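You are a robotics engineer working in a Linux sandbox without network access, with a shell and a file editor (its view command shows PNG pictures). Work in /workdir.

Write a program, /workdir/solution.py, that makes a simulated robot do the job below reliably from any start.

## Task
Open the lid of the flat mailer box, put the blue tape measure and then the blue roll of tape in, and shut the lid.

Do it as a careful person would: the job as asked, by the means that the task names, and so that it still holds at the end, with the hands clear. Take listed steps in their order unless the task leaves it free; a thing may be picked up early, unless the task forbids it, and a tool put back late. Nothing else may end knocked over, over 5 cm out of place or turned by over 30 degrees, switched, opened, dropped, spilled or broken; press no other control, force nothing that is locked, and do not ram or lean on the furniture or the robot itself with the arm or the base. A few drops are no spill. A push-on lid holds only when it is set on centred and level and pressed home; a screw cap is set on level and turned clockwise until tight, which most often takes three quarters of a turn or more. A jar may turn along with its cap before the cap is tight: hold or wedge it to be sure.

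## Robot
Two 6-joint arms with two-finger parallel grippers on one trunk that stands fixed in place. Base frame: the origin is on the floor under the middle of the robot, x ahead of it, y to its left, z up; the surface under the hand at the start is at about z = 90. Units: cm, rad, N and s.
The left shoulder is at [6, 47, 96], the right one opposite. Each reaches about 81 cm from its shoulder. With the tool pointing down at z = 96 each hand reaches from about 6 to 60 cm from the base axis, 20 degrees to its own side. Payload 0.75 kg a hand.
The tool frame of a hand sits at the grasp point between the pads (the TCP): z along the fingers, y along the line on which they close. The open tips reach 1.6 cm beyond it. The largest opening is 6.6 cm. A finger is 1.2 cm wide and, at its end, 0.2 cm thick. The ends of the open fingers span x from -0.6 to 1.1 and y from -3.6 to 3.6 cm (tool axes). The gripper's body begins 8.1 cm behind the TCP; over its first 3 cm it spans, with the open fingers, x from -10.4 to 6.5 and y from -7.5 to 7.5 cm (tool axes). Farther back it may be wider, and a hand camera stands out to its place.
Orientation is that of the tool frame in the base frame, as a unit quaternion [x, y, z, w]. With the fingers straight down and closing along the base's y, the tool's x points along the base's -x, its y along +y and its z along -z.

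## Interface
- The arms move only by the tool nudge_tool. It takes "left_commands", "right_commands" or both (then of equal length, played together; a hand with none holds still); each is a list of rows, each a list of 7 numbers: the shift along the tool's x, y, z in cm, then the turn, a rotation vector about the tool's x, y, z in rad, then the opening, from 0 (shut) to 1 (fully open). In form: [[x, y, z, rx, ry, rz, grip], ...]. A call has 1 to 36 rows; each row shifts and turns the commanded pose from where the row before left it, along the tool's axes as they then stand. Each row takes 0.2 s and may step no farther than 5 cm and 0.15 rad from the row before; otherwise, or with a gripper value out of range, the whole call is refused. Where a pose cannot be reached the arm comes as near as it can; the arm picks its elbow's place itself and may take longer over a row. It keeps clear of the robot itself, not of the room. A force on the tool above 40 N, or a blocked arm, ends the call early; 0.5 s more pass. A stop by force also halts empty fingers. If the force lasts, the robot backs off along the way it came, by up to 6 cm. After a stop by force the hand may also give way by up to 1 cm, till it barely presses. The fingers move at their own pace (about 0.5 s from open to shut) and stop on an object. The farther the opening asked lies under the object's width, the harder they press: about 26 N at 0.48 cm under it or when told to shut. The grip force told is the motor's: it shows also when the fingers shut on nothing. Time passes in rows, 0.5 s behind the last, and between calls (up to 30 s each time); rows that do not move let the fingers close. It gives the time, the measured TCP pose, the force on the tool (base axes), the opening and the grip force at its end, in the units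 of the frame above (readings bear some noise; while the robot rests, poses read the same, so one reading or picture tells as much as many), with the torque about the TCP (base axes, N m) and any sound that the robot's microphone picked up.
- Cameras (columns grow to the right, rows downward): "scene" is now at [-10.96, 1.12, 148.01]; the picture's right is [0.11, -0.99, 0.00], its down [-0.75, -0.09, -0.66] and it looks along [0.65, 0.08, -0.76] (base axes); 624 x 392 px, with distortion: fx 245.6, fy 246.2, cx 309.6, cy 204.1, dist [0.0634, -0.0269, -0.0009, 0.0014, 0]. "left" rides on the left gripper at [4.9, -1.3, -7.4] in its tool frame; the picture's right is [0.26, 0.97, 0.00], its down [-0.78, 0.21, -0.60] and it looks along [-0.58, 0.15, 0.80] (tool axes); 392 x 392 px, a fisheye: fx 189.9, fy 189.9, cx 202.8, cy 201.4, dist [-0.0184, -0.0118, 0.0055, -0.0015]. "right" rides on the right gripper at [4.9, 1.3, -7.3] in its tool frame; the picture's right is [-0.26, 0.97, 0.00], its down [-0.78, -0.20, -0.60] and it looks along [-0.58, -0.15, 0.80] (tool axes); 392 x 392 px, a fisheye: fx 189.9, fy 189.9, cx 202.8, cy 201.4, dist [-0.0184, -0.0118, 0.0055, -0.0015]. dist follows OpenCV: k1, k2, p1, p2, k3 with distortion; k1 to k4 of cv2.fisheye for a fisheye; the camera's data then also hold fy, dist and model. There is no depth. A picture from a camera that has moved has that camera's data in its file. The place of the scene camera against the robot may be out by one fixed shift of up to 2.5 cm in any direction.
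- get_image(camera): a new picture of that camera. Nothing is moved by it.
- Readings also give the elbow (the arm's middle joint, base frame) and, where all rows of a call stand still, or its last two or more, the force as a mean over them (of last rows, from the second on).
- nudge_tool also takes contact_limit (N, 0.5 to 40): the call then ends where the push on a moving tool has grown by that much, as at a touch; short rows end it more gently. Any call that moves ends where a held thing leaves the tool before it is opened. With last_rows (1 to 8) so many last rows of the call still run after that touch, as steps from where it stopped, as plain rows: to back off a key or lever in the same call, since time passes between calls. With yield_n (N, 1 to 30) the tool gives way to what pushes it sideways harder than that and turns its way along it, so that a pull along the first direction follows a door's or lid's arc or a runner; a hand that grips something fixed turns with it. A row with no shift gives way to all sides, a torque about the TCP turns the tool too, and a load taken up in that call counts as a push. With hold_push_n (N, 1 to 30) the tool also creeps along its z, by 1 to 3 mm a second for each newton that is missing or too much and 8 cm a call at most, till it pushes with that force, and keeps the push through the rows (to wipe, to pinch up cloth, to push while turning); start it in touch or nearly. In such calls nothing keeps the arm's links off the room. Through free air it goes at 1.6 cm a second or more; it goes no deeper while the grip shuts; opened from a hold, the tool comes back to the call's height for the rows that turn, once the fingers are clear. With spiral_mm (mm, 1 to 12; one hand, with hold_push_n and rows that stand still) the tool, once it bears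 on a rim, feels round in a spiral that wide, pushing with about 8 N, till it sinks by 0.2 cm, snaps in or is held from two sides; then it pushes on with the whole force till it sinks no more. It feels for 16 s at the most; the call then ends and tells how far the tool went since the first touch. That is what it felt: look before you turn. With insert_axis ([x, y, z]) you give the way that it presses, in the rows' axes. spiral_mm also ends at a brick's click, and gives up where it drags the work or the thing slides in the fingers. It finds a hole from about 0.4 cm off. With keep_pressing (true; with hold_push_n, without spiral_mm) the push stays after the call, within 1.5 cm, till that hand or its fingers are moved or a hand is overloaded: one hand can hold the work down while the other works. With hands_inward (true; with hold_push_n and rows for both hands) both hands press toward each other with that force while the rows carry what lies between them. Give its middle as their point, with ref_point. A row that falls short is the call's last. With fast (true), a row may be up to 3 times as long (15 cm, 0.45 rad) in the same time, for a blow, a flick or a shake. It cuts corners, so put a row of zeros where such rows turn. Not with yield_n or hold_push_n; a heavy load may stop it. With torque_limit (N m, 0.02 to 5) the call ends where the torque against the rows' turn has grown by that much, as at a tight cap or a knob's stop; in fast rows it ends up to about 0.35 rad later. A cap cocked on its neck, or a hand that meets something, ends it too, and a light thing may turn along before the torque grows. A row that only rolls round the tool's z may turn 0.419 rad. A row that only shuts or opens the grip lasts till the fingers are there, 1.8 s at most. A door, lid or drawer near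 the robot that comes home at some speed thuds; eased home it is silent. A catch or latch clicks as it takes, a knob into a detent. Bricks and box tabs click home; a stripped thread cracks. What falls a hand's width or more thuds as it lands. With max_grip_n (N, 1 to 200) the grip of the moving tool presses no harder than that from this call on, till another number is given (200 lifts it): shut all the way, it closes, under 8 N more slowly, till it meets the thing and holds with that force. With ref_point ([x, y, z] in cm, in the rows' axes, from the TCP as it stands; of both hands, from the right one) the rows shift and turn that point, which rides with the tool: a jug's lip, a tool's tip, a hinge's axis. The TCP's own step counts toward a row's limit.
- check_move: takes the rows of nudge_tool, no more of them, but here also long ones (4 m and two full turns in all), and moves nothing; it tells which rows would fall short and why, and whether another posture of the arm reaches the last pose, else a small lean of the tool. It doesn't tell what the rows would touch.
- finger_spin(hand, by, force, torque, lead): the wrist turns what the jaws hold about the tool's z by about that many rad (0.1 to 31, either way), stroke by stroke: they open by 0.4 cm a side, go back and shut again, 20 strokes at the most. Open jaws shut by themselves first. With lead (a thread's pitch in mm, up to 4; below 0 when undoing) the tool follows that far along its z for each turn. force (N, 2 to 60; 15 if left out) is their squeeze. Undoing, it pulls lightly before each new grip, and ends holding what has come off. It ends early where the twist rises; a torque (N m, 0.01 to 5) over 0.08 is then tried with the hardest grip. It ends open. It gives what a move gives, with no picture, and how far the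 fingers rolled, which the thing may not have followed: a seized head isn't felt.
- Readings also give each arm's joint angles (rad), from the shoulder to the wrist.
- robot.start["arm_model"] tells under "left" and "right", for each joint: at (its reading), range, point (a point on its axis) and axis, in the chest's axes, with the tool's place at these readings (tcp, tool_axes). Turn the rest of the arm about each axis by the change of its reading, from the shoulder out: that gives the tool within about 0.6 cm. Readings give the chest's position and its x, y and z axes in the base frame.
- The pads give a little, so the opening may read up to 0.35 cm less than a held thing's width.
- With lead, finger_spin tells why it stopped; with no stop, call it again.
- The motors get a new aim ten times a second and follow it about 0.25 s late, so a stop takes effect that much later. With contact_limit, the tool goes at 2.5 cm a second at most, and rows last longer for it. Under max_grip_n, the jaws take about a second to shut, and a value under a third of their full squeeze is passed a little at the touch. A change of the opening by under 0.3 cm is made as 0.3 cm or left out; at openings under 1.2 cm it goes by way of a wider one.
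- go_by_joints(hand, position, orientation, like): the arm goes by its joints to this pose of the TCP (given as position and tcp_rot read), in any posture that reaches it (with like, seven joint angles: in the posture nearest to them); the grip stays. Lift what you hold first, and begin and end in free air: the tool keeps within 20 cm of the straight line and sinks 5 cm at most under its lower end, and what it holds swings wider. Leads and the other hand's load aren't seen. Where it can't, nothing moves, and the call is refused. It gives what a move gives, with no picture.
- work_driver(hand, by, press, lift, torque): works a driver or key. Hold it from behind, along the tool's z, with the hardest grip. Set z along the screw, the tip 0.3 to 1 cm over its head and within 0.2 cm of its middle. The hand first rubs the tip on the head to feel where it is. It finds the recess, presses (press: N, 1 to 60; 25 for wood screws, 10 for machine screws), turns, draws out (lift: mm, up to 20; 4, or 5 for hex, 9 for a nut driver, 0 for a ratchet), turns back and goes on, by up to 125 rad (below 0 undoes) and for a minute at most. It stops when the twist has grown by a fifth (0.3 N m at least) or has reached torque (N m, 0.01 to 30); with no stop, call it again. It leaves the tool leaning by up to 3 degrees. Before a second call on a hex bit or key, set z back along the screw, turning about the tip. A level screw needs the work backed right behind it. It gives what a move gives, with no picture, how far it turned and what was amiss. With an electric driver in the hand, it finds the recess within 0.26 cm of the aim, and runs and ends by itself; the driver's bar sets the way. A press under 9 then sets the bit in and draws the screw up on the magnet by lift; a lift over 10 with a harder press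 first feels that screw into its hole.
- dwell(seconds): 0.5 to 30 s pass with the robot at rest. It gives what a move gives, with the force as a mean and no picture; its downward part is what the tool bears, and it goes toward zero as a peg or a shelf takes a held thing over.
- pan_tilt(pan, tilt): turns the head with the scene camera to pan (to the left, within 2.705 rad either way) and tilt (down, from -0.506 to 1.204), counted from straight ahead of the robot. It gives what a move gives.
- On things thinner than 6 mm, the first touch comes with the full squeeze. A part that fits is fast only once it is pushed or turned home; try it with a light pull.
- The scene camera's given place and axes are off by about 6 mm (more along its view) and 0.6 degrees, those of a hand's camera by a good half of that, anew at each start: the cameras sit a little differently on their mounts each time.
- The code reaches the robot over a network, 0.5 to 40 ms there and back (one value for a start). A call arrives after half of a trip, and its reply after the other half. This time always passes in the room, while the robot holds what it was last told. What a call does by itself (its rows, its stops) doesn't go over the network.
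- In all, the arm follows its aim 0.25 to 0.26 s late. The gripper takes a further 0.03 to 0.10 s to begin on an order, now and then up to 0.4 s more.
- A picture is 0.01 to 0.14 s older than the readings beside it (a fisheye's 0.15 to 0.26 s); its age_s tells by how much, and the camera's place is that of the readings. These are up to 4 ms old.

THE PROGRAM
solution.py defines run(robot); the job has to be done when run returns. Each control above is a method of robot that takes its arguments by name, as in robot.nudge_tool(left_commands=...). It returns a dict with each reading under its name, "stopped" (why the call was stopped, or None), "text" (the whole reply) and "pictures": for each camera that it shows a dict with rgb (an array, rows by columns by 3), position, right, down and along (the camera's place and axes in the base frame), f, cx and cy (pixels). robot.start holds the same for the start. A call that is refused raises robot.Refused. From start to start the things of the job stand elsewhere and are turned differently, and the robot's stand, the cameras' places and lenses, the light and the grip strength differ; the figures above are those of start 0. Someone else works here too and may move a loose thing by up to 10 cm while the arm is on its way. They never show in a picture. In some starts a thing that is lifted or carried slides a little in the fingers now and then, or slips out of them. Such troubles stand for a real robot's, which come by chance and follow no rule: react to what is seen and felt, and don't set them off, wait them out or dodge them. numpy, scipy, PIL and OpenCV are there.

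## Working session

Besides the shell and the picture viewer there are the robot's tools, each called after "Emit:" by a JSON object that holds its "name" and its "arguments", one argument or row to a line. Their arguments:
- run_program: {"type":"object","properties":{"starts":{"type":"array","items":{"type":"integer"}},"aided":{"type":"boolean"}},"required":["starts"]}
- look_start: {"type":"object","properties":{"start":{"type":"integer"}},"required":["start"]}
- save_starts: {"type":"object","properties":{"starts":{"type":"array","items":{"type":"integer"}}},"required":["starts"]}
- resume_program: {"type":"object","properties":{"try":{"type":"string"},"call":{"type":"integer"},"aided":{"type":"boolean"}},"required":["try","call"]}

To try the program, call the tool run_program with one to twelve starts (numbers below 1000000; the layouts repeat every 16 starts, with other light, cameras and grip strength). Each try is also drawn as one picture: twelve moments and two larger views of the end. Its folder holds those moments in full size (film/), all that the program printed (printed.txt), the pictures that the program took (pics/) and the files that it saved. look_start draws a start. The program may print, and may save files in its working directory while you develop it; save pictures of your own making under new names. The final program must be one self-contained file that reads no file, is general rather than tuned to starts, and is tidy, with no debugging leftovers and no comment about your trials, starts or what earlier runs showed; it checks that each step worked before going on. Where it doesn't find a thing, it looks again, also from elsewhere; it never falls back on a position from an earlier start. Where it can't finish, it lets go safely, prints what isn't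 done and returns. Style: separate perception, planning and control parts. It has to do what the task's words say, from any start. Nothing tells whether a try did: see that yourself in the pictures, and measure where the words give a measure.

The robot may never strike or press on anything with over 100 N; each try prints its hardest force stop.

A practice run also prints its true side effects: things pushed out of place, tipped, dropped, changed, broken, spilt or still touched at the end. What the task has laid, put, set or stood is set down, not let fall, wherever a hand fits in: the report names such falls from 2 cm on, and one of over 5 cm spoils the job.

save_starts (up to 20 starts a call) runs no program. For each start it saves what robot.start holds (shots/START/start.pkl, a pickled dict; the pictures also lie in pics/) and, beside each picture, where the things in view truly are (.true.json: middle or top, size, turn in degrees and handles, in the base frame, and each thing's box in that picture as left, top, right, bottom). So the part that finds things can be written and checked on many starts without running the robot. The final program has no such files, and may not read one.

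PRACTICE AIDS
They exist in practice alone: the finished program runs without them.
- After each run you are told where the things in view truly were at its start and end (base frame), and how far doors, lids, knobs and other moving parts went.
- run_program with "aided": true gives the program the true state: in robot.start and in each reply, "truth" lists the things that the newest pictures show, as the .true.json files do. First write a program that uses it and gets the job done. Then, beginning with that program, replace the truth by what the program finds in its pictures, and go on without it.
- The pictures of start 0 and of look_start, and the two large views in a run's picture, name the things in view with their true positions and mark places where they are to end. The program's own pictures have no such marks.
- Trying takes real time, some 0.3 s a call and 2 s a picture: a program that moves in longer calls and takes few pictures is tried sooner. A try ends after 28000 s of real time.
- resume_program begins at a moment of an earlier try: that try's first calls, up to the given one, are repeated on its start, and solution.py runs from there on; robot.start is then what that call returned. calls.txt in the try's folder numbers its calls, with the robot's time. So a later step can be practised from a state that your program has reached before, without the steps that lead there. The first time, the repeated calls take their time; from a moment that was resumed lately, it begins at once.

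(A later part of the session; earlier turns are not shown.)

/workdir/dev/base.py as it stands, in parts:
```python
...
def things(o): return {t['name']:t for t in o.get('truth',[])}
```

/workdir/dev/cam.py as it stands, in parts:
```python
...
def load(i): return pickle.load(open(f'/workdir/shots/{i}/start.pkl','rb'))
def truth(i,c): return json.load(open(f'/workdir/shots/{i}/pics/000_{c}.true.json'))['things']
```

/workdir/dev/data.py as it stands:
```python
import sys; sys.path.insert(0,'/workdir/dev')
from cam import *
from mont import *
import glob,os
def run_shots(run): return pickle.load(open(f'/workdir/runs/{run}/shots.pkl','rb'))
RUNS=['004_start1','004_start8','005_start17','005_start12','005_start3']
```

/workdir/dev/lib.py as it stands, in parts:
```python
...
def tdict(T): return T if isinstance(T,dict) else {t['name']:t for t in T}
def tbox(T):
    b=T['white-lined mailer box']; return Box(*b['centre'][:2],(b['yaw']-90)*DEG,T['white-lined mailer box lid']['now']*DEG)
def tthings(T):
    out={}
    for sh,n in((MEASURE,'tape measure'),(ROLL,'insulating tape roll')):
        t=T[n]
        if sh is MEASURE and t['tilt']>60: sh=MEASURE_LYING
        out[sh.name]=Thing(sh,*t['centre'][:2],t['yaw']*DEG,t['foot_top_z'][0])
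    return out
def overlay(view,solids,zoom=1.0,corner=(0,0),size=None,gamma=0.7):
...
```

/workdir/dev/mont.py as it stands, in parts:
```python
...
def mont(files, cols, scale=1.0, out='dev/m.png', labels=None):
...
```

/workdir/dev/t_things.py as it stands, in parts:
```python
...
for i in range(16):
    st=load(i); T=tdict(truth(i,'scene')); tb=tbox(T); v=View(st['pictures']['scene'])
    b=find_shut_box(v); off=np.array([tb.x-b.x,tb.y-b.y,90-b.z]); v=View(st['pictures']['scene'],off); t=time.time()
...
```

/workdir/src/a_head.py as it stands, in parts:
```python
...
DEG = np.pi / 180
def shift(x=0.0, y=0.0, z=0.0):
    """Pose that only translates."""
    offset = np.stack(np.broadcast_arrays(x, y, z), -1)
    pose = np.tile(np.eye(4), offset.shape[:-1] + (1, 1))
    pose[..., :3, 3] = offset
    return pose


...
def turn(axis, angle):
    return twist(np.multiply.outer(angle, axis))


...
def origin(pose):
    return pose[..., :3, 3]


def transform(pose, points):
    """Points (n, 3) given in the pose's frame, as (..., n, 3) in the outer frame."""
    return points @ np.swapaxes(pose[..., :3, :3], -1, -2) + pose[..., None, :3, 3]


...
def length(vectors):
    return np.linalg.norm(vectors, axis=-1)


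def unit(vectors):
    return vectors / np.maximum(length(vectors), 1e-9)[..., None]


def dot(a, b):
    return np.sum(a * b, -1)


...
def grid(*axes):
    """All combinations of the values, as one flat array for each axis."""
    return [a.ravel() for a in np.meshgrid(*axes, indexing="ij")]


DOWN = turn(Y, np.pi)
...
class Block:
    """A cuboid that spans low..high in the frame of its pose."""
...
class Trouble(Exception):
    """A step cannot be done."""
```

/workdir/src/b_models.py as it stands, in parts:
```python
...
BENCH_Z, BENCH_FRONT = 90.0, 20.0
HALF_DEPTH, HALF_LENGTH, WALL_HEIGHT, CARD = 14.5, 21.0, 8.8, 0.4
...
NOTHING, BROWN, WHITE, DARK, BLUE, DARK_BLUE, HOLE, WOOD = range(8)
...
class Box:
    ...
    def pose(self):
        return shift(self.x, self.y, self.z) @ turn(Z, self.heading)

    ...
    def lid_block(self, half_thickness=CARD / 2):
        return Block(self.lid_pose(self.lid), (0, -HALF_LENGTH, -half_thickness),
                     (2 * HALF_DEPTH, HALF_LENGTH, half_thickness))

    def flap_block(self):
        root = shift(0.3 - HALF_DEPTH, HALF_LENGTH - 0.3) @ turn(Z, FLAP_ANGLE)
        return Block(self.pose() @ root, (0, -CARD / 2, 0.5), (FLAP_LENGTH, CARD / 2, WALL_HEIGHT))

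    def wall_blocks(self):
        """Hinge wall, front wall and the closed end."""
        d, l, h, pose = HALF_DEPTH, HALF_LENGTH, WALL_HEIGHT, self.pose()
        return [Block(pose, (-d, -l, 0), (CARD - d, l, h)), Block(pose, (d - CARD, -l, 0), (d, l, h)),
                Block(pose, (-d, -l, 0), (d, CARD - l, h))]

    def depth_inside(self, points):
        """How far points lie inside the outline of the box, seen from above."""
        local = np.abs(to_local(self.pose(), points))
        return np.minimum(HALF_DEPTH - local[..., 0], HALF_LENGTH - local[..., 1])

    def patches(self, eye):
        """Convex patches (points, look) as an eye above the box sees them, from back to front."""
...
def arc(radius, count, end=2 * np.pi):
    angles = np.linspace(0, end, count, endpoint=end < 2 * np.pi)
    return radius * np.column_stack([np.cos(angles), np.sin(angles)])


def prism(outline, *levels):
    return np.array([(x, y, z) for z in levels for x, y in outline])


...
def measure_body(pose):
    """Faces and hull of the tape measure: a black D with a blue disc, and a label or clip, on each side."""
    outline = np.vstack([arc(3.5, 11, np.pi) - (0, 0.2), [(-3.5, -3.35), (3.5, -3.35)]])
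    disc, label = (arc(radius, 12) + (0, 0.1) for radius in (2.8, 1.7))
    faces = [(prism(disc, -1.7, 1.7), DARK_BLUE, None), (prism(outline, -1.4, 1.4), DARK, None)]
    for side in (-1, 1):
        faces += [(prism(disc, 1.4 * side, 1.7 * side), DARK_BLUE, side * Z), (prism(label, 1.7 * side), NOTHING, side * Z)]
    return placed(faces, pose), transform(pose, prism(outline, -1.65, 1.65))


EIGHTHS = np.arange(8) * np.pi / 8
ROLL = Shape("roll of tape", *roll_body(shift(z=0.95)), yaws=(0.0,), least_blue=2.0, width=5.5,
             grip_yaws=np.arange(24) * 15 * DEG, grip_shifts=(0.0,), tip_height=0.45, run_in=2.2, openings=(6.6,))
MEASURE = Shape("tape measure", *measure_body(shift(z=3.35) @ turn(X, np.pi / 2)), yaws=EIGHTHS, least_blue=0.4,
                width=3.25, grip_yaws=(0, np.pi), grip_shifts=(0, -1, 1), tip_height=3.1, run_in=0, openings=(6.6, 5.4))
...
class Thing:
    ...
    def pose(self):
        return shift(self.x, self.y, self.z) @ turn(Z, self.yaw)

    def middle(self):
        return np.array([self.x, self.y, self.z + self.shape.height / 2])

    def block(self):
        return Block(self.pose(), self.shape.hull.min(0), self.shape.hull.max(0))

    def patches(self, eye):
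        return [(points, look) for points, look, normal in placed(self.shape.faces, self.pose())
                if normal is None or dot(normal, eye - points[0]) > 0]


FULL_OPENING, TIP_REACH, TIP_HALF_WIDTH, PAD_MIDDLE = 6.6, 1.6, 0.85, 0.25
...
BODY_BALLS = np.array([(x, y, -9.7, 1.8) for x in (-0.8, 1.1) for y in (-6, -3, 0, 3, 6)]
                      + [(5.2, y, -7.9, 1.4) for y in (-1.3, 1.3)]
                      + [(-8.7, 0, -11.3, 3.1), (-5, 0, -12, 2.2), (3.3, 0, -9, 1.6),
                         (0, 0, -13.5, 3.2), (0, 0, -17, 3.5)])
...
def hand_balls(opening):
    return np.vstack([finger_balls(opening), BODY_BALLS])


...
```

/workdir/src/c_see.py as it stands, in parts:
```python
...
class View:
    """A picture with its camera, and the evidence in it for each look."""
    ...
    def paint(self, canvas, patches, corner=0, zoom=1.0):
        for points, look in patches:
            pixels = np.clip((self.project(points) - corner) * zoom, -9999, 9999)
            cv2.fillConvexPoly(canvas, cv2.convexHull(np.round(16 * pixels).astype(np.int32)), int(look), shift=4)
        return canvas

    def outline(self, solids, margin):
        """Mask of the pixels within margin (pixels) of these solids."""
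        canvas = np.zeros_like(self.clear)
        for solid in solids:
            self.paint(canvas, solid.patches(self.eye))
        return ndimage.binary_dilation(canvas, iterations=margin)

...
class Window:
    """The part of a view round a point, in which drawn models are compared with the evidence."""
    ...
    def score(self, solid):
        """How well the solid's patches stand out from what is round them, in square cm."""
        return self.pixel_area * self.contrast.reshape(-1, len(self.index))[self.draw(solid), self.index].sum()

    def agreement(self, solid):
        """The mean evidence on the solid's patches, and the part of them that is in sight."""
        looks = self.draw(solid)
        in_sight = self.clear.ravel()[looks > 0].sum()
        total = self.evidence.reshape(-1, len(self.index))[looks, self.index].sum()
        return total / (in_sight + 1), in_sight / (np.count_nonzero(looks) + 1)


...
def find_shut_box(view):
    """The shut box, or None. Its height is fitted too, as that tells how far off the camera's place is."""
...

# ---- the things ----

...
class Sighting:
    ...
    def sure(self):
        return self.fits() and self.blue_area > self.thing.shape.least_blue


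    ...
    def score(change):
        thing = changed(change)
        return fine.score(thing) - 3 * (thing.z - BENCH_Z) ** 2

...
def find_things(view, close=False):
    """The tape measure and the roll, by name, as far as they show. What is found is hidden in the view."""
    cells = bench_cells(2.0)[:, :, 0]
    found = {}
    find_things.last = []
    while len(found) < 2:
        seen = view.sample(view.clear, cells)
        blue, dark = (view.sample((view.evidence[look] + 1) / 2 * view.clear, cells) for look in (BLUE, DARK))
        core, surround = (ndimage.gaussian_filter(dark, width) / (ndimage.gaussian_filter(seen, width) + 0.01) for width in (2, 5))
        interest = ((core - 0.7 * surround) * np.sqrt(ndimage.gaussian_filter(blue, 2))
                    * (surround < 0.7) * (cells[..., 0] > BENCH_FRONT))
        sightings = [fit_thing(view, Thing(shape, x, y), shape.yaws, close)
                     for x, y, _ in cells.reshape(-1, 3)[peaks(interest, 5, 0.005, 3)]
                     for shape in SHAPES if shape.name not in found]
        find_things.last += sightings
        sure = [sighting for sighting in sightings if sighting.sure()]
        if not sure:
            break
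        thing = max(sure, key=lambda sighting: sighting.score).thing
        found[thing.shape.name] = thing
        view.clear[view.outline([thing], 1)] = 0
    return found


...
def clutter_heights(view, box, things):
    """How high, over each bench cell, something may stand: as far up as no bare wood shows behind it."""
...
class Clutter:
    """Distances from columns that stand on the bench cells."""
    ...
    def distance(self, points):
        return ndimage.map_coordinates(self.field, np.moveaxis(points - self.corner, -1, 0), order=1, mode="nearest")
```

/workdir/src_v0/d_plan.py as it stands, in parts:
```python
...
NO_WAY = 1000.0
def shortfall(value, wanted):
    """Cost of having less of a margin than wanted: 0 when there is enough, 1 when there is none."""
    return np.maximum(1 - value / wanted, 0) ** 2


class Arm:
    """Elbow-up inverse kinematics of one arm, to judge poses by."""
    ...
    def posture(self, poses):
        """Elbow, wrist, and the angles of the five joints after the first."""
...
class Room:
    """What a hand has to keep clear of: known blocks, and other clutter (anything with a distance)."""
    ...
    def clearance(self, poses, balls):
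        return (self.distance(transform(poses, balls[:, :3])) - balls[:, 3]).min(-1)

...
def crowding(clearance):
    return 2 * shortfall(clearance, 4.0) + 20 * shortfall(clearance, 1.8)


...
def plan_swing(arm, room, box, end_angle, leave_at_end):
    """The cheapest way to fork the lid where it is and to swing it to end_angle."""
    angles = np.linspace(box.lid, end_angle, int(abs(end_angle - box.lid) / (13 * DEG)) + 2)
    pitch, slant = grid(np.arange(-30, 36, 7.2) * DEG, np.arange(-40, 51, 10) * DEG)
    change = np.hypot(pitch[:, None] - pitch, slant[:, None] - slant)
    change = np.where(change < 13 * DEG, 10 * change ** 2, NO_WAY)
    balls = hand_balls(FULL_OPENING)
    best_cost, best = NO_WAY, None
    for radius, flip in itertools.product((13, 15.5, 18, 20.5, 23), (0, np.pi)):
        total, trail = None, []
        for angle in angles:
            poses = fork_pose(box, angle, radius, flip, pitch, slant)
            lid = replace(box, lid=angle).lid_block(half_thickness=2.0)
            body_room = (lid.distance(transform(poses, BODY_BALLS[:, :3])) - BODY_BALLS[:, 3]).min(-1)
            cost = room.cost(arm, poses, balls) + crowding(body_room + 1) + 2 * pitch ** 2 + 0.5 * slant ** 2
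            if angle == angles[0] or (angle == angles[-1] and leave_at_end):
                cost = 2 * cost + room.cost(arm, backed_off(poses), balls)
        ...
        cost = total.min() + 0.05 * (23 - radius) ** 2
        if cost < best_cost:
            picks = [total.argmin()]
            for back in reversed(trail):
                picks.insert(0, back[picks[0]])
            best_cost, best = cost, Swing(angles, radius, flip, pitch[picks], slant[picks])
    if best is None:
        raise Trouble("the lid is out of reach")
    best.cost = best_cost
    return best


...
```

View /workdir/dev/m0.png

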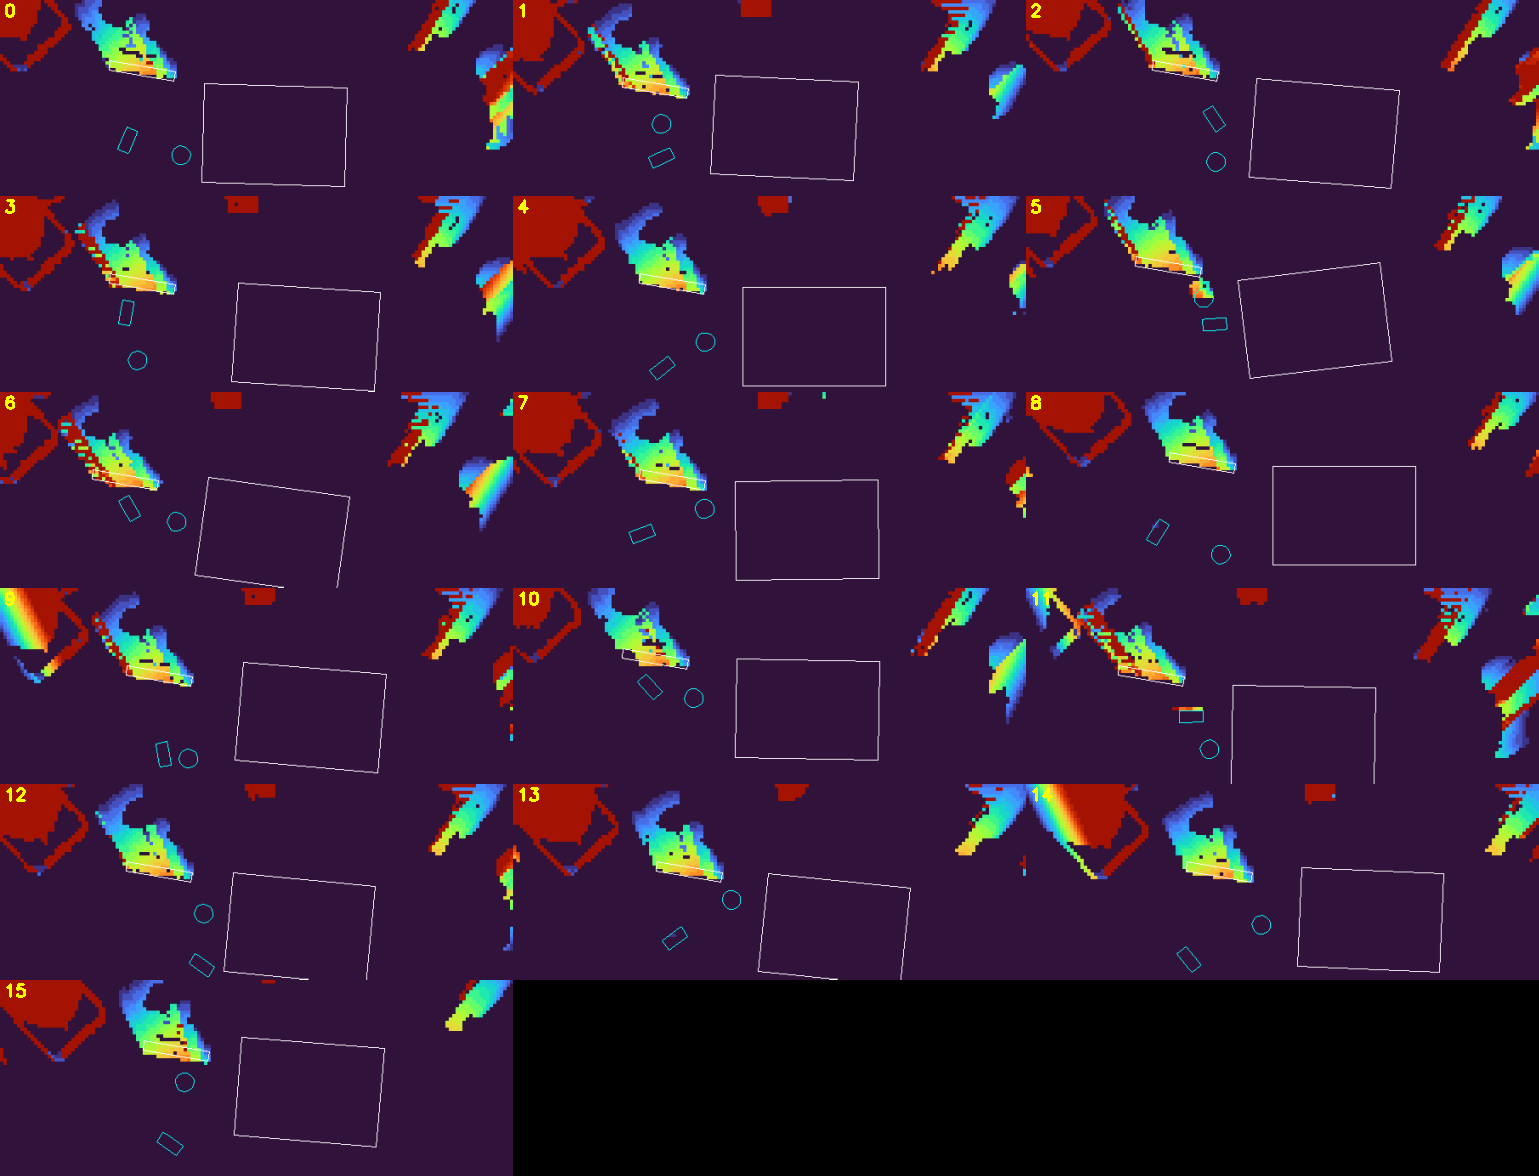

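```bash
cd /workdir && python3 - <<'E'
s=open('src/c_see.py').read()
s=s.replace("            self.paint(canvas, solid.patches(self.eye))\n","            self.paint(canvas, [(points, 1) for points, _ in solid.patches(self.eye)])\n")
open('src/c_see.py','w').write(s)
E
cat > dev/t5.py <<'E'
from lib import *
ims=[]
for i in (5,10,6):
    st=load(i); T=tdict(truth(i,'scene')); tb=tbox(T); v=View(st['pictures']['scene'])
    b=find_shut_box(v); off=np.array([tb.x-b.x,tb.y-b.y,90-b.z]); v=View(st['pictures']['scene'],off)
    F=find_things(v)
    for s in find_things.last: print(i,SHAPES.index(s.thing.shape),np.array([s.thing.x,s.thing.y,s.thing.yaw/DEG,s.score,s.agreement,s.in_sight,s.blue_area]))
    tt=tthings(T); v=View(st['pictures']['scene'],off); m=tt['tape measure']
    w=Window(v,m.middle(),8.5,150,0.8); print('true score',w.score(m),w.agreement(m))
    ims.append(overlay(v,[m],w.zoom*2,w.corner,(300,300)))
    for L in (w.evidence[DARK],w.evidence[BLUE],w.contrast[DARK],w.contrast[DARK_BLUE]):
        ims.append(cv2.resize(cv2.applyColorMap(np.clip(L*80+128,0,255).astype(np.uint8),cv2.COLORMAP_TURBO),(300,300)))
mont(ims,5,1,'/workdir/dev/m0.png')
E
cd dev && python3 t5.py
```

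```text
5 0 [43.35 20.18 94.26 20.28  0.66  1.    7.09]
5 1 [49.   22.66 17.11 14.92  0.52  1.    4.76]
5 2 [44.16 20.86  0.   10.57  0.57  1.    5.77]
5 0 [43.31 20.2  93.94 19.51  0.67  1.    6.66]
5 1 [44.36 20.98 31.95 11.87  0.39  1.    7.02]
5 2 [44.31 20.87  0.   10.22  0.58  1.    5.38]
5 0 [59.58 27.13 79.48  5.89  0.11  1.    0.4 ]
5 1 [ 60.19  26.89 147.78   3.57   0.06   1.     0.41]
5 2 [60.38 26.54  0.    4.95  0.25  1.    0.41]
5 2 [50.99 23.44  0.   10.61  0.84  0.6   1.9 ]
5 2 [60.38 26.54  0.    4.95  0.25  1.    0.41]
true score 14.895345613281245 (np.float32(0.4869061), np.float64(0.9995529727313366))
10 0 [ 53.9   35.75 -10.2   12.02   0.64   1.     5.14]
10 1 [ 55.33  35.86 224.46   8.89   0.44   1.     4.38]
10 2 [57.77 38.72  0.    8.47  0.73  1.    4.96]
10 0 [ 47.05  22.15 100.25   5.34  -0.27   1.     5.96]
10 1 [ 45.66  21.86 112.47   7.5   -0.13   1.     6.53]
10 2 [47.78 22.58  0.   18.93  0.94  1.    7.24]
10 0 [59.52 27.34 59.7   4.61  0.06  1.    0.38]
10 1 [ 59.65  27.14 174.37   2.33  -0.05   1.     0.39]
10 2 [60.25 26.72  0.    3.98  0.17  1.    0.37]
10 0 [ 53.9   35.75 -10.2   12.02   0.64   1.     5.14]
10 1 [ 55.33  35.86 224.46   8.89   0.44   1.     4.38]
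10 0 [59.52 27.34 59.7   4.61  0.06  1.    0.38]
10 1 [ 59.65  27.14 174.37   2.33  -0.05   1.     0.39]
10 0 [ 77.92  64.08 168.13   5.14   0.13   1.     0.15]
10 1 [ 79.66  64.15 168.84   8.88   0.33   1.     0.17]
true score 8.036204937499997 (np.float32(0.49315822), np.float64(0.9994853319608852))
6 0 [ 41.79  23.23 111.88   9.66  -0.09   1.     8.02]
6 1 [ 40.6   22.79 114.9   12.42   0.06   1.     8.98]
6 2 [42.19 23.44  0.   25.85  1.19  1.    9.21]
6 0 [46.94 37.43 24.45 15.74  0.88  1.    1.08]
6 1 [ 53.66  40.36 316.42   9.11   0.61   1.     0.93]
6 2 [53.32 40.84  0.    4.56  0.49  1.    0.89]
6 0 [54.19 33.91 79.35 10.77  0.59  1.    0.02]
6 1 [ 55.57  32.01 262.34   8.34   0.38   1.     0.35]
6 2 [54.76 31.19  0.    6.36  0.41  1.    0.38]
6 0 [46.94 37.43 24.45 15.74  0.88  1.    1.08]
6 1 [ 53.66  40.36 316.42   9.11   0.61   1.     0.93]
6 0 [54.19 33.91 79.35 10.77  0.59  1.    0.02]
6 1 [ 55.57  32.01 262.34   8.34   0.38   1.     0.35]
6 0 [ 42.17 -66.99  -6.97   9.75   0.41   0.29   0.22]
6 1 [ 44.05 -69.03 266.16  10.82   0.62   0.39   0.38]
true score 12.938349375000001 (np.float32(0.7842944), np.float64(0.9994900560938297))
```

View /workdir/dev/m0.png

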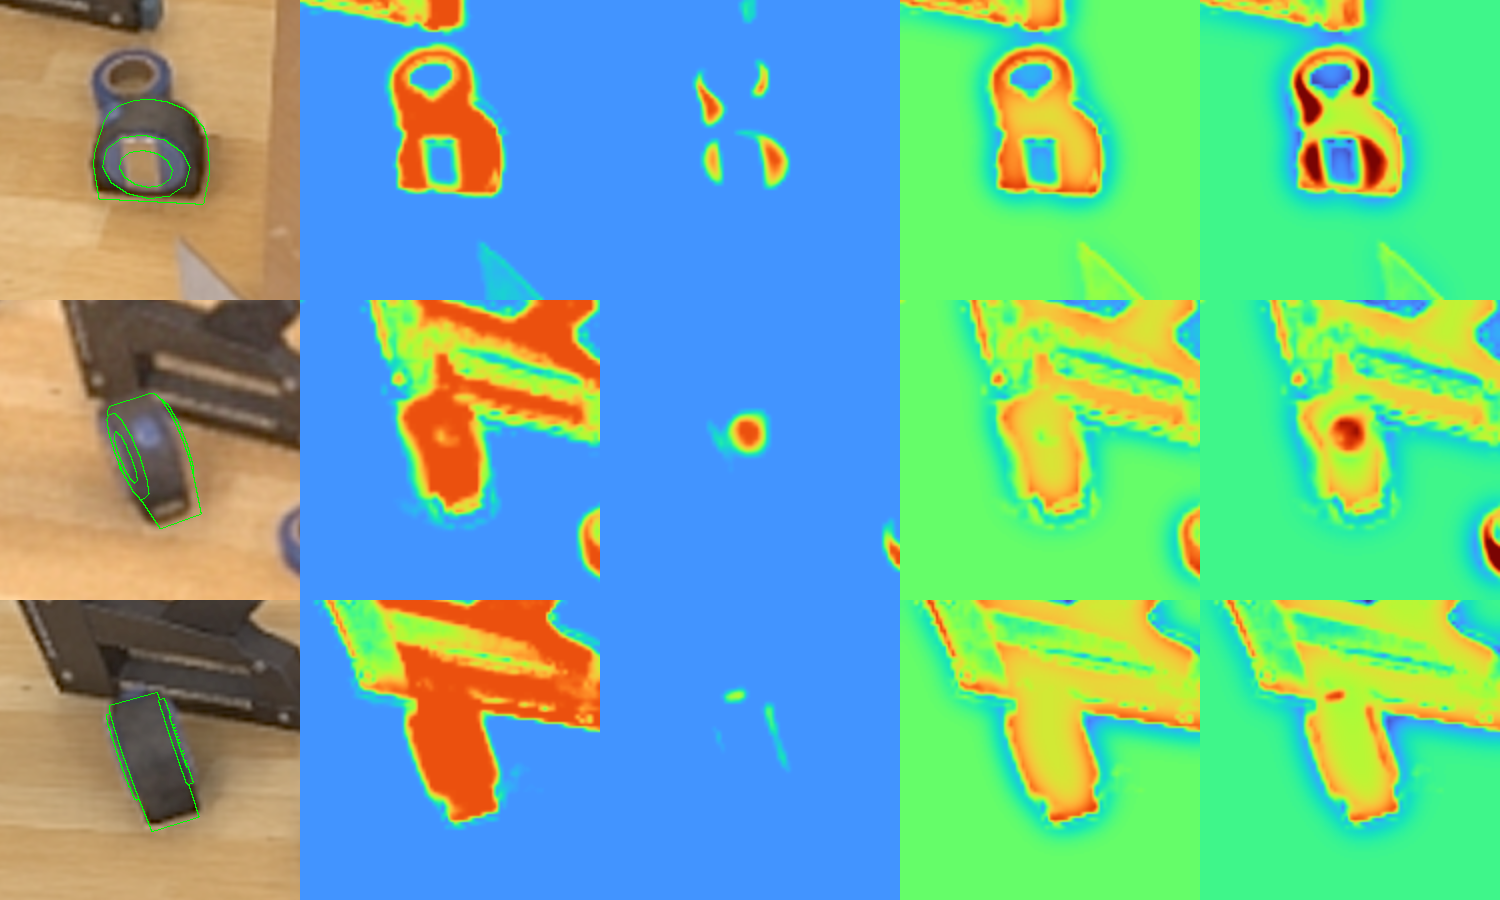

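```bash
cd /workdir && python3 - <<'E'
s=open('src/b_models.py').read()
s=s.replace('''    """Faces and hull of the tape measure: a black D with a blue disc, and a label or clip, on each side."""''','''    """Faces and hull of the tape measure: a black D with blue side discs and, on either shoulder, a blue button."""''')
s=s.replace('''    for side in (-1, 1):
        faces += [(prism(disc, 1.4 * side, 1.7 * side), DARK_BLUE, side * Z), (prism(label, 1.7 * side), NOTHING, side * Z)]
''','''    for side in (-1, 1):
        shoulder = shift(0, -0.2) @ turn(Z, side * 42 * DEG) @ turn(X, -np.pi / 2)
        faces += [(transform(shoulder, prism(arc(0.9, 8), 3.5)), DARK_BLUE, shoulder[:3, 2]),
                  (prism(disc, 1.4 * side, 1.7 * side), DARK_BLUE, side * Z), (prism(label, 1.7 * side), NOTHING, side * Z)]
''')
open('src/b_models.py','w').write(s)
s=open('src/c_see.py').read()
s=s.replace("self.blue_area > self.thing.shape.least_blue","self.blue_area > self.thing.shape.least_blue * self.in_sight ** 2")
open('src/c_see.py','w').write(s)

s=open('src/d_plan.py').read()
s=s.replace("itertools.product((13, 15.5, 18, 20.5, 23), (0, np.pi))","itertools.product((18, 20.5, 23), (0, np.pi))").replace("    best.cost = best_cost\n","")
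a=s.index('# ---- the things ----')
s=s[:a]+'''# ---- places to show the hand and to look from ----

def leaning(points, heading, lean):
    """Tool poses that point down and forward along the heading, with the hand's camera at the back."""
    return shift(*np.moveaxis(points, -1, 0)) @ turn(Z, heading) @ turn(Y, -lean) @ DOWN


def heading_from(arm, points):
    outward = points - arm.shoulder
    return np.arctan2(outward[..., 1], outward[..., 0])


def plan_show(arm, room, box, eye):
    """A pose over the shut lid in which the eye sees both fingertips against it."""
    x, y, skew, lean = grid(np.arange(-10, 11, 4.0), np.arange(-16, 17, 4.0), np.arange(-30, 61, 15) * DEG, LEANS)
    on_lid = transform(box.pose(), np.column_stack([x, y, np.full(len(x), WALL_HEIGHT)]))
    sight = unit(eye - on_lid)
    points = on_lid + sight * 7.5 / sight[:, 2:]
    poses = leaning(points, heading_from(arm, points) + skew, lean)
    body = transform(poses, BODY_BALLS[:, :3]) - points[:, None]
    in_line = length(np.cross(body, sight[:, None])) - BODY_BALLS[:, 3]
    cost = (room.cost(arm, poses, hand_balls(FULL_OPENING)) + 10 * shortfall(in_line.min(1), 3.0)
            + 3 * dot(poses[:, :3, 1], sight) ** 2 + 3 * dot(poses[:, :3, 2], sight) ** 2
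            + 4 * shortfall(box.depth_inside(on_lid), 9.0))
    if cost.min() >= NO_WAY:
        raise Trouble("the box is out of reach")
    return poses[cost.argmin()]


def plan_look(arm, room, point):
    """A pose from which the hand's camera looks down at a point on the bench, or None."""
    back, height, skew, lean = grid((0, 4, 8), (16, 20, 24), np.arange(-60, 61, 20) * DEG, LEANS[:4])
    heading = heading_from(arm, point) + skew
    ahead = np.column_stack([np.cos(heading), np.sin(heading), 0 * heading])
    poses = leaning(point * (1, 1, 0) - (back + 18 * np.tan(lean))[:, None] * ahead + (BENCH_Z + height)[:, None] * Z, heading, lean)
    cost = room.cost(arm, poses, hand_balls(FULL_OPENING)) + lean_cost(lean) + 0.1 * np.abs(back - 4) + 0.05 * height + 0.3 * skew ** 2
    return poses[cost.argmin()] if cost.min() < 20 else None


# ---- the things ----

LEANS = np.array([0, 10, 20, 28, 36, 44]) * DEG
HOVER, OVER, BESIDE, GRIPPING = range(4)


def grip_pose(shape, yaw, along, lean):
    """Tool pose in a thing's frame; the hand leans back about the line on which the fingers close."""
    height = shape.tip_height + 0.6 * np.cos(lean) + TIP_HALF_WIDTH * np.abs(np.sin(lean))
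    return turn(Z, yaw) @ shift(along, 0, height) @ turn(Y, -lean) @ DOWN @ shift(-PAD_MIDDLE, 0, 0.6 - TIP_REACH)


def grip_stations(shape, yaw, along, lean):
    """The tool's poses on its way to a grip: HOVER, just OVER the thing, down BESIDE it, GRIPPING."""
    beside = grip_pose(shape, yaw, along - shape.run_in, lean)
    over = shift(z=shape.height - shape.tip_height + 1.3) @ beside
    return np.array([shift(z=1.5) @ over @ shift(z=-3.5), over, beside, grip_pose(shape, yaw, along, lean)])


def lean_cost(lean):
    return 4 * lean ** 2


def release_opening(shape):
    return min(shape.width + 2.0, FULL_OPENING)


def worst_cost(arm, room, pose_sets, balls):
    """For alternatives that each pass through one pose of each set, the cost of their worst pose."""
    cost = room.cost(arm, pose_sets[0], balls)
    for poses in pose_sets[1:]:
        fit = cost < NO_WAY
        cost[fit] = np.maximum(cost[fit], room.cost(arm, poses[fit], balls))
    return cost


@dataclass
class Grip:
    stations: np.ndarray
    opening: float
    cost: float

    @property
    def in_thing(self):
        return self.stations[GRIPPING]


def plan_grip(arm, room, thing, lean):
    shape = thing.shape
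    yaw, along = grid(shape.grip_yaws, shape.grip_shifts)
    stations = grip_stations(shape, yaw, along, lean)
    poses = thing.pose() @ stations
    wrist_roll = arm.posture(poses[GRIPPING])[2][:, 4]
    grips = []
    for opening in shape.openings:
        cost = (worst_cost(arm, room, [*poses, shift(z=5) @ poses[GRIPPING]], hand_balls(opening))
                + np.abs(along - shape.grip_shifts[0]) + (FULL_OPENING - opening) + 0.2 * wrist_roll ** 2 + lean_cost(lean))
        grips.append(Grip(stations[:, cost.argmin()], opening, cost.min()))
    return min(grips, key=lambda grip: grip.cost)


def drop_options(arm, room, box, shape, in_thing, count):
    """Good poses in the box for a thing that is held so, and their costs."""
    balls = hand_balls(release_opening(shape))
    held_heading = np.arctan2(-in_thing[0, 1], in_thing[1, 1])

    def rate(options, rises):
        across, along, skew = options.T
        spots = transform(box.pose(), np.column_stack([across, along, np.full(len(along), CARD)]))
        places = shift(*spots.T) @ turn(Z, heading_from(arm, spots) + skew - held_heading)
        cost = worst_cost(arm, room, [shift(z=rise) @ places @ in_thing for rise in rises], balls)
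        gap = room.distance(transform(places, shape.hull[::2])).min(-1)
        return places, cost + crowding(1.3 * gap) + 0.3 * skew ** 2 + 6 * shortfall(HALF_LENGTH - along, 12.0)

    options = np.column_stack(grid(np.arange(-10, 10.1, 2.0), np.arange(-16, 14.1, 2.0), np.arange(-45, 46, 15) * DEG))
    options = options[np.argsort(rate(options, [0])[1])[:count]]
    steps = np.column_stack(grid((-0.7, 0, 0.7), (-0.7, 0, 0.7), np.array([-5, 0, 5]) * DEG))
    places, cost = rate((options[:, None] + steps).reshape(-1, 3), [0, 5, 10])
    best = cost.reshape(count, -1).argmin(1) + len(steps) * np.arange(count)
    return places[best], cost[best]


def hindrance(arm, room, box, later_shape):
    """A function that tells how much harder a thing's place in the box makes it to put in a later one."""
    balls = np.vstack([hand_balls(FULL_OPENING), (0, 0, 0, later_shape.width / 2 - 0.5)])
    tools, costs = [], []
    for lean in LEANS:
        in_thing = grip_pose(later_shape, 0, 0, lean)
        places, cost = drop_options(arm, room, box, later_shape, in_thing, 40)
        tools.append(places @ in_thing)
        costs.append(cost + lean_cost(lean))
    costs = np.concatenate(costs)
    best = np.argsort(costs)[:150]
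    centres = transform(np.concatenate(tools)[best], balls[:, :3])

    def extra_cost(block):
        return np.min(costs[best] + crowding((block.distance(centres) - balls[:, 3]).min(-1))) - costs.min()

    return extra_cost


def plan_drop(arm, room, box, shape, in_thing, extra_cost=None):
    """The best pose in the box for a thing that is held so, and its cost."""
    places, cost = drop_options(arm, room, box, shape, in_thing, 90 if extra_cost else 20)
    if extra_cost:
        cost += [extra_cost(Block(place, shape.hull.min(0), shape.hull.max(0))) for place in places]
    return places[cost.argmin()], cost.min()


def plan_transfer(arm, room, box, thing, extra_cost):
    """A grip that suits both the place where the thing is and a place in the box."""
    grips = [plan_grip(arm, room, thing, lean) for lean in LEANS]
    costs = [grip.cost + plan_drop(arm, room, box, thing.shape, grip.in_thing, extra_cost)[1] for grip in grips]
    if min(costs) >= NO_WAY:
        raise Trouble(f"the {thing.shape.name} cannot be reached and brought into the box")
    return grips[int(np.argmin(costs))]


'''
open('src/d_plan.py','w').write(s)
E
cat > dev/mkcache.py <<'E'
from lib import *
C={}
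for i in range(16):
    st=load(i); T=tdict(truth(i,'scene')); tb=tbox(T); v=View(st['pictures']['scene'])
    b=find_shut_box(v); off=np.array([tb.x-b.x,tb.y-b.y,90-b.z]); v=View(st['pictures']['scene'],off)
    C[i]=clutter_heights(v,tb,list(tthings(T).values()))
pickle.dump(C,open('/workdir/dev/clutter.pkl','wb'))
E
cat > dev/t_plan.py <<'E'
from lib import *
import time
C=pickle.load(open('/workdir/dev/clutter.pkl','rb'))
for i in [int(a) for a in sys.argv[1:]] or range(16):
    st=load(i); T=tdict(truth(i,'scene')); box=tbox(T); things=tthings(T); cl=Clutter(C[i]); arm=Arm('left',st)
    near=np.cos(box.heading)>0
    def room(without=None): return Room(box.wall_blocks()+[box.flap_block(),box.lid_block(),Block(shift(),(box.x+20,box.y-30,90),(200,box.y+25,110))]+[t.block() for n,t in things.items() if n!=without],cl)
    p=plan_show(arm,room(),box,np.array([-11,0,148.]))
    print(i,'B' if near else 'A','show',origin(p).round(0),end=' ')
    box.lid=(150 if near else 100)*DEG
    for sh in (MEASURE,ROLL):
        t=time.time(); th=things[sh.name]; r=room(sh.name); ex=hindrance(arm,r,box,ROLL) if sh is MEASURE else None
        g=plan_transfer(arm,r,box,th,ex); pl,c=plan_drop(arm,r,box,sh,g.in_thing,ex); tool=pl@g.in_thing
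        print('|',sh.name[:4],'lean %.0f'%(np.arccos(-g.in_thing[2,2])/DEG),'op',g.opening,'pick cl %.1f'%r.clearance(th.pose()@g.stations,hand_balls(g.opening)).min(),
          'drop',origin(pl)[:2].round(0),'cl %.1f'%r.clearance(shift(z=np.array([0,3,6,10.]))@tool,hand_balls(release_opening(sh))).min(),'gap %.1f'%r.distance(transform(pl,sh.hull)).min(),
          'span %.1f'%length(arm.posture(tool)[1]-arm.shoulder),'%.0fs'%(time.time()-t),end=' ')
        things[sh.name]=Thing(sh,*origin(pl)[:2],np.arctan2(pl[1,0],pl[0,0]),90.4)
    print(flush=True)
print(arm.upper+arm.fore,arm.hand)
E
cd dev && python3 t_things.py | cut -c1-100 && python3 mkcache.py && python3 t_plan.py
```

```text
0 0.8s tape  [0.32 0.39] -1 [21.72  0.69  8.06] roll  [0.03 0.2 ] 0 [21.31  0.96  6.74] | rest [(1, 
1 1.3s tape  [-0.29  0.28] 5 [23.36  0.61  8.92] roll  [-0.26  0.23] 0 [27.67  1.27 11.04] | rest [(
2 1.6s tape  [0.66 0.46] -4 [15.23  0.65  4.61] roll  [0.25 0.44] 0 [30.79  1.21 11.83] | rest [(1, 
3 1.2s tape  [-0.23 -0.01] 3 [20.98  0.73  6.54] roll  [-0.46 -0.04] 0 [34.91  1.29 13.9 ] | rest [(
4 1.1s tape  [ 0.02 -0.24] -6 [23.13  0.74 10.33] roll  [ 0.09 -0.08] 0 [22.09  1.04  7.43] | rest [
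5 0.9s tape  [0.73 0.35] 0 [21.08  0.66  7.01] roll  [0.6  0.35] 0 [10.65  0.84  1.9 ] | rest [(1, 4
6 1.6s tape  [3.57 1.38] -17 [12.71  0.81  0.97] roll  [-0.01  0.04] 0 [25.85  1.19  9.21] | rest [(
7 0.9s tape  [-0.17  0.38] 2 [23.07  0.59  8.18] roll  [-0.34  0.23] 0 [21.25  1.08  7.08] | rest [(
8 1.2s tape  [0.17 0.11] -4 [37.09  0.87 17.61] roll  [0.01 0.04] 0 [36.3   1.22 13.72] | rest [(1, 
9 1.1s tape  [-0.22  0.27] 0 [21.83  0.72  3.73] roll  [-0.49  0.2 ] 0 [38.23  1.33 15.43] | rest [(
10 1.7s tape  [0.65 0.95] -3 [14.71  0.8   5.22] roll  [-0.22  0.38] 0 [18.93  0.94  7.24] | rest [(
11 2.4s tape  [0.6  0.28] -4 [32.38  0.89 13.29] roll  [0.39 0.35] 0 [33.51  1.21 12.36] | rest [(1,
12 2.0s tape  [0.01 0.24] -2 [15.51  0.66  4.84] roll  [0.18 0.27] 0 [17.82  0.87  5.26] | rest [(1,
13 1.5s tape  [0.15 0.16] -1 [30.46  0.88 13.11] roll  [0.16 0.11] 0 [23.    1.09  7.87] | rest [(1,
14 1.3s tape  [-0.52  0.2 ] 3 [23.02  0.79  3.02] roll  [-0.63 -0.06] 0 [28.18  1.21 10.12] | rest [
15 2.6s tape  [-0.8  -0.01] -1 [17.6   0.71  3.19] roll  [-1.03  0.21] 0 [23.76  1.19  8.57] | rest 
0 A show [ 28.   6. 106.] | tape lean 28 op 6.6 pick cl 9.0 drop [47.  4.] cl 3.8 gap 4.3 span 53.0 5s | roll lean 10 op 6.6 pick cl 2.8 drop [37.  5.] cl 3.0 gap 3.5 span 51.1 1s 
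1 B show [ 30.   7. 106.] | tape lean 28 op 6.6 pick cl 3.3 drop [39. -4.] cl 3.2 gap 7.1 span 53.6 6s | roll lean 20 op 6.6 pick cl 3.3 drop [47.  5.] cl 3.5 gap 6.4 span 53.6 1s 
2 B show [ 29.   0. 106.] | tape lean 20 op 6.6 pick cl 3.9 drop [36. -3.] cl 1.8 gap 4.7 span 54.5 5s | roll lean 28 op 6.6 pick cl 4.9 drop [45. -1.] cl 2.4 gap 5.1 span 54.5 1s 
3 A show [ 27.  -2. 106.] | tape lean 36 op 6.6 pick cl 4.6 drop [45. -4.] cl 2.1 gap 5.0 span 54.9 5s | roll lean 20 op 6.6 pick cl 13.7 drop [35. -4.] cl 1.9 gap 2.8 span 54.2 1s 
4 A show [ 26.  -1. 106.] | tape lean 10 op 6.6 pick cl 10.1 drop [32.  1.] cl 1.9 gap 3.1 span 53.5 5s | roll lean 28 op 6.6 pick cl 6.0 drop [42. -5.] cl 1.6 gap 6.5 span 55.5 1s 
5 B show [ 29.   1. 106.] | tape lean 20 op 6.6 pick cl 1.8 drop [37. -2.] cl 2.4 gap 5.6 span 53.9 6s | roll lean 28 op 6.6 pick cl 4.5 drop [48.  2.] cl 2.9 gap 6.1 span 54.1 1s 
6 A show [ 27.   7. 106.] | tape lean 28 op 6.6 pick cl 2.3 drop [37. -4.] cl 4.7 gap 9.3 span 52.6 6s | roll lean 10 op 6.6 pick cl 3.1 drop [36.  6.] cl 3.4 gap 3.0 span 50.4 1s 
7 A show [ 27.   1. 106.] | tape lean 36 op 6.6 pick cl 11.2 drop [45. -3.] cl 3.3 gap 5.2 span 53.8 6s | roll lean 20 op 6.6 pick cl 2.1 drop [36. -2.] cl 2.6 gap 2.3 span 53.9 1s 
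8 A show [ 31.  -5. 106.] | tape lean 44 op 6.6 pick cl 12.8 drop [47. -8.] cl 1.1 gap 7.0 span 56.6 4s | roll lean 28 op 6.6 pick cl 11.0 drop [40. -8.] cl 0.8 gap 1.0 span 56.6 1s 
9 B show [ 30.  -3. 106.] | tape lean 36 op 6.6 pick cl 1.6 drop [38. -9.] cl 1.7 gap 6.2 span 54.7 5s | roll lean 20 op 6.6 pick cl 6.9 drop [40. -1.] cl 2.2 gap 1.7 span 54.4 1s 
10 B show [ 31.   1. 106.] | tape lean 44 op 6.6 pick cl 3.2 drop [50. -3.] cl 5.9 gap 5.2 span 53.8 5s | roll lean 20 op 6.6 pick cl 5.4 drop [42.  0.] cl 2.5 gap 2.4 span 54.2 1s 
11 A show [ 25.   5. 106.] | tape lean 0 op 6.6 pick cl 3.7 drop [31.  4.] cl 3.1 gap 6.1 span 53.1 6s | roll lean 20 op 6.6 pick cl 3.7 drop [43.  2.] cl 3.1 gap 5.4 span 53.3 1s 
12 B show [ 26.  -0. 106.] | tape lean 36 op 5.4 pick cl 1.0 drop [46. -3.] cl 4.6 gap 3.2 span 53.5 6s | roll lean 20 op 6.6 pick cl 4.2 drop [36. -3.] cl 3.1 gap 3.8 span 53.5 1s 
13 B show [ 26.  -6. 106.] | tape lean 36 op 6.6 pick cl 15.3 drop [ 32. -12.] cl 1.6 gap 5.6 span 55.0 4s | roll lean 28 op 6.6 pick cl 3.5 drop [39. -5.] cl 2.2 gap 3.7 span 54.7 1s 
14 B show [ 28. -12. 106.] | tape lean 44 op 6.6 pick cl 15.1 drop [ 36. -15.] cl 1.0 gap 6.4 span 56.7 3s | roll lean 44 op 6.6 pick cl 5.5 drop [ 44. -11.] cl 1.4 gap 4.9 span 57.0 1s 
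15 B show [ 35.  -3. 106.] | tape lean 44 op 6.6 pick cl 9.6 drop [45. -9.] cl 1.6 gap 8.2 span 55.8 3s | roll lean 28 op 6.6 pick cl 2.0 drop [46. -1.] cl 1.8 gap 1.5 span 54.8 1s 
60.57981527921331 19.980382879214304
```

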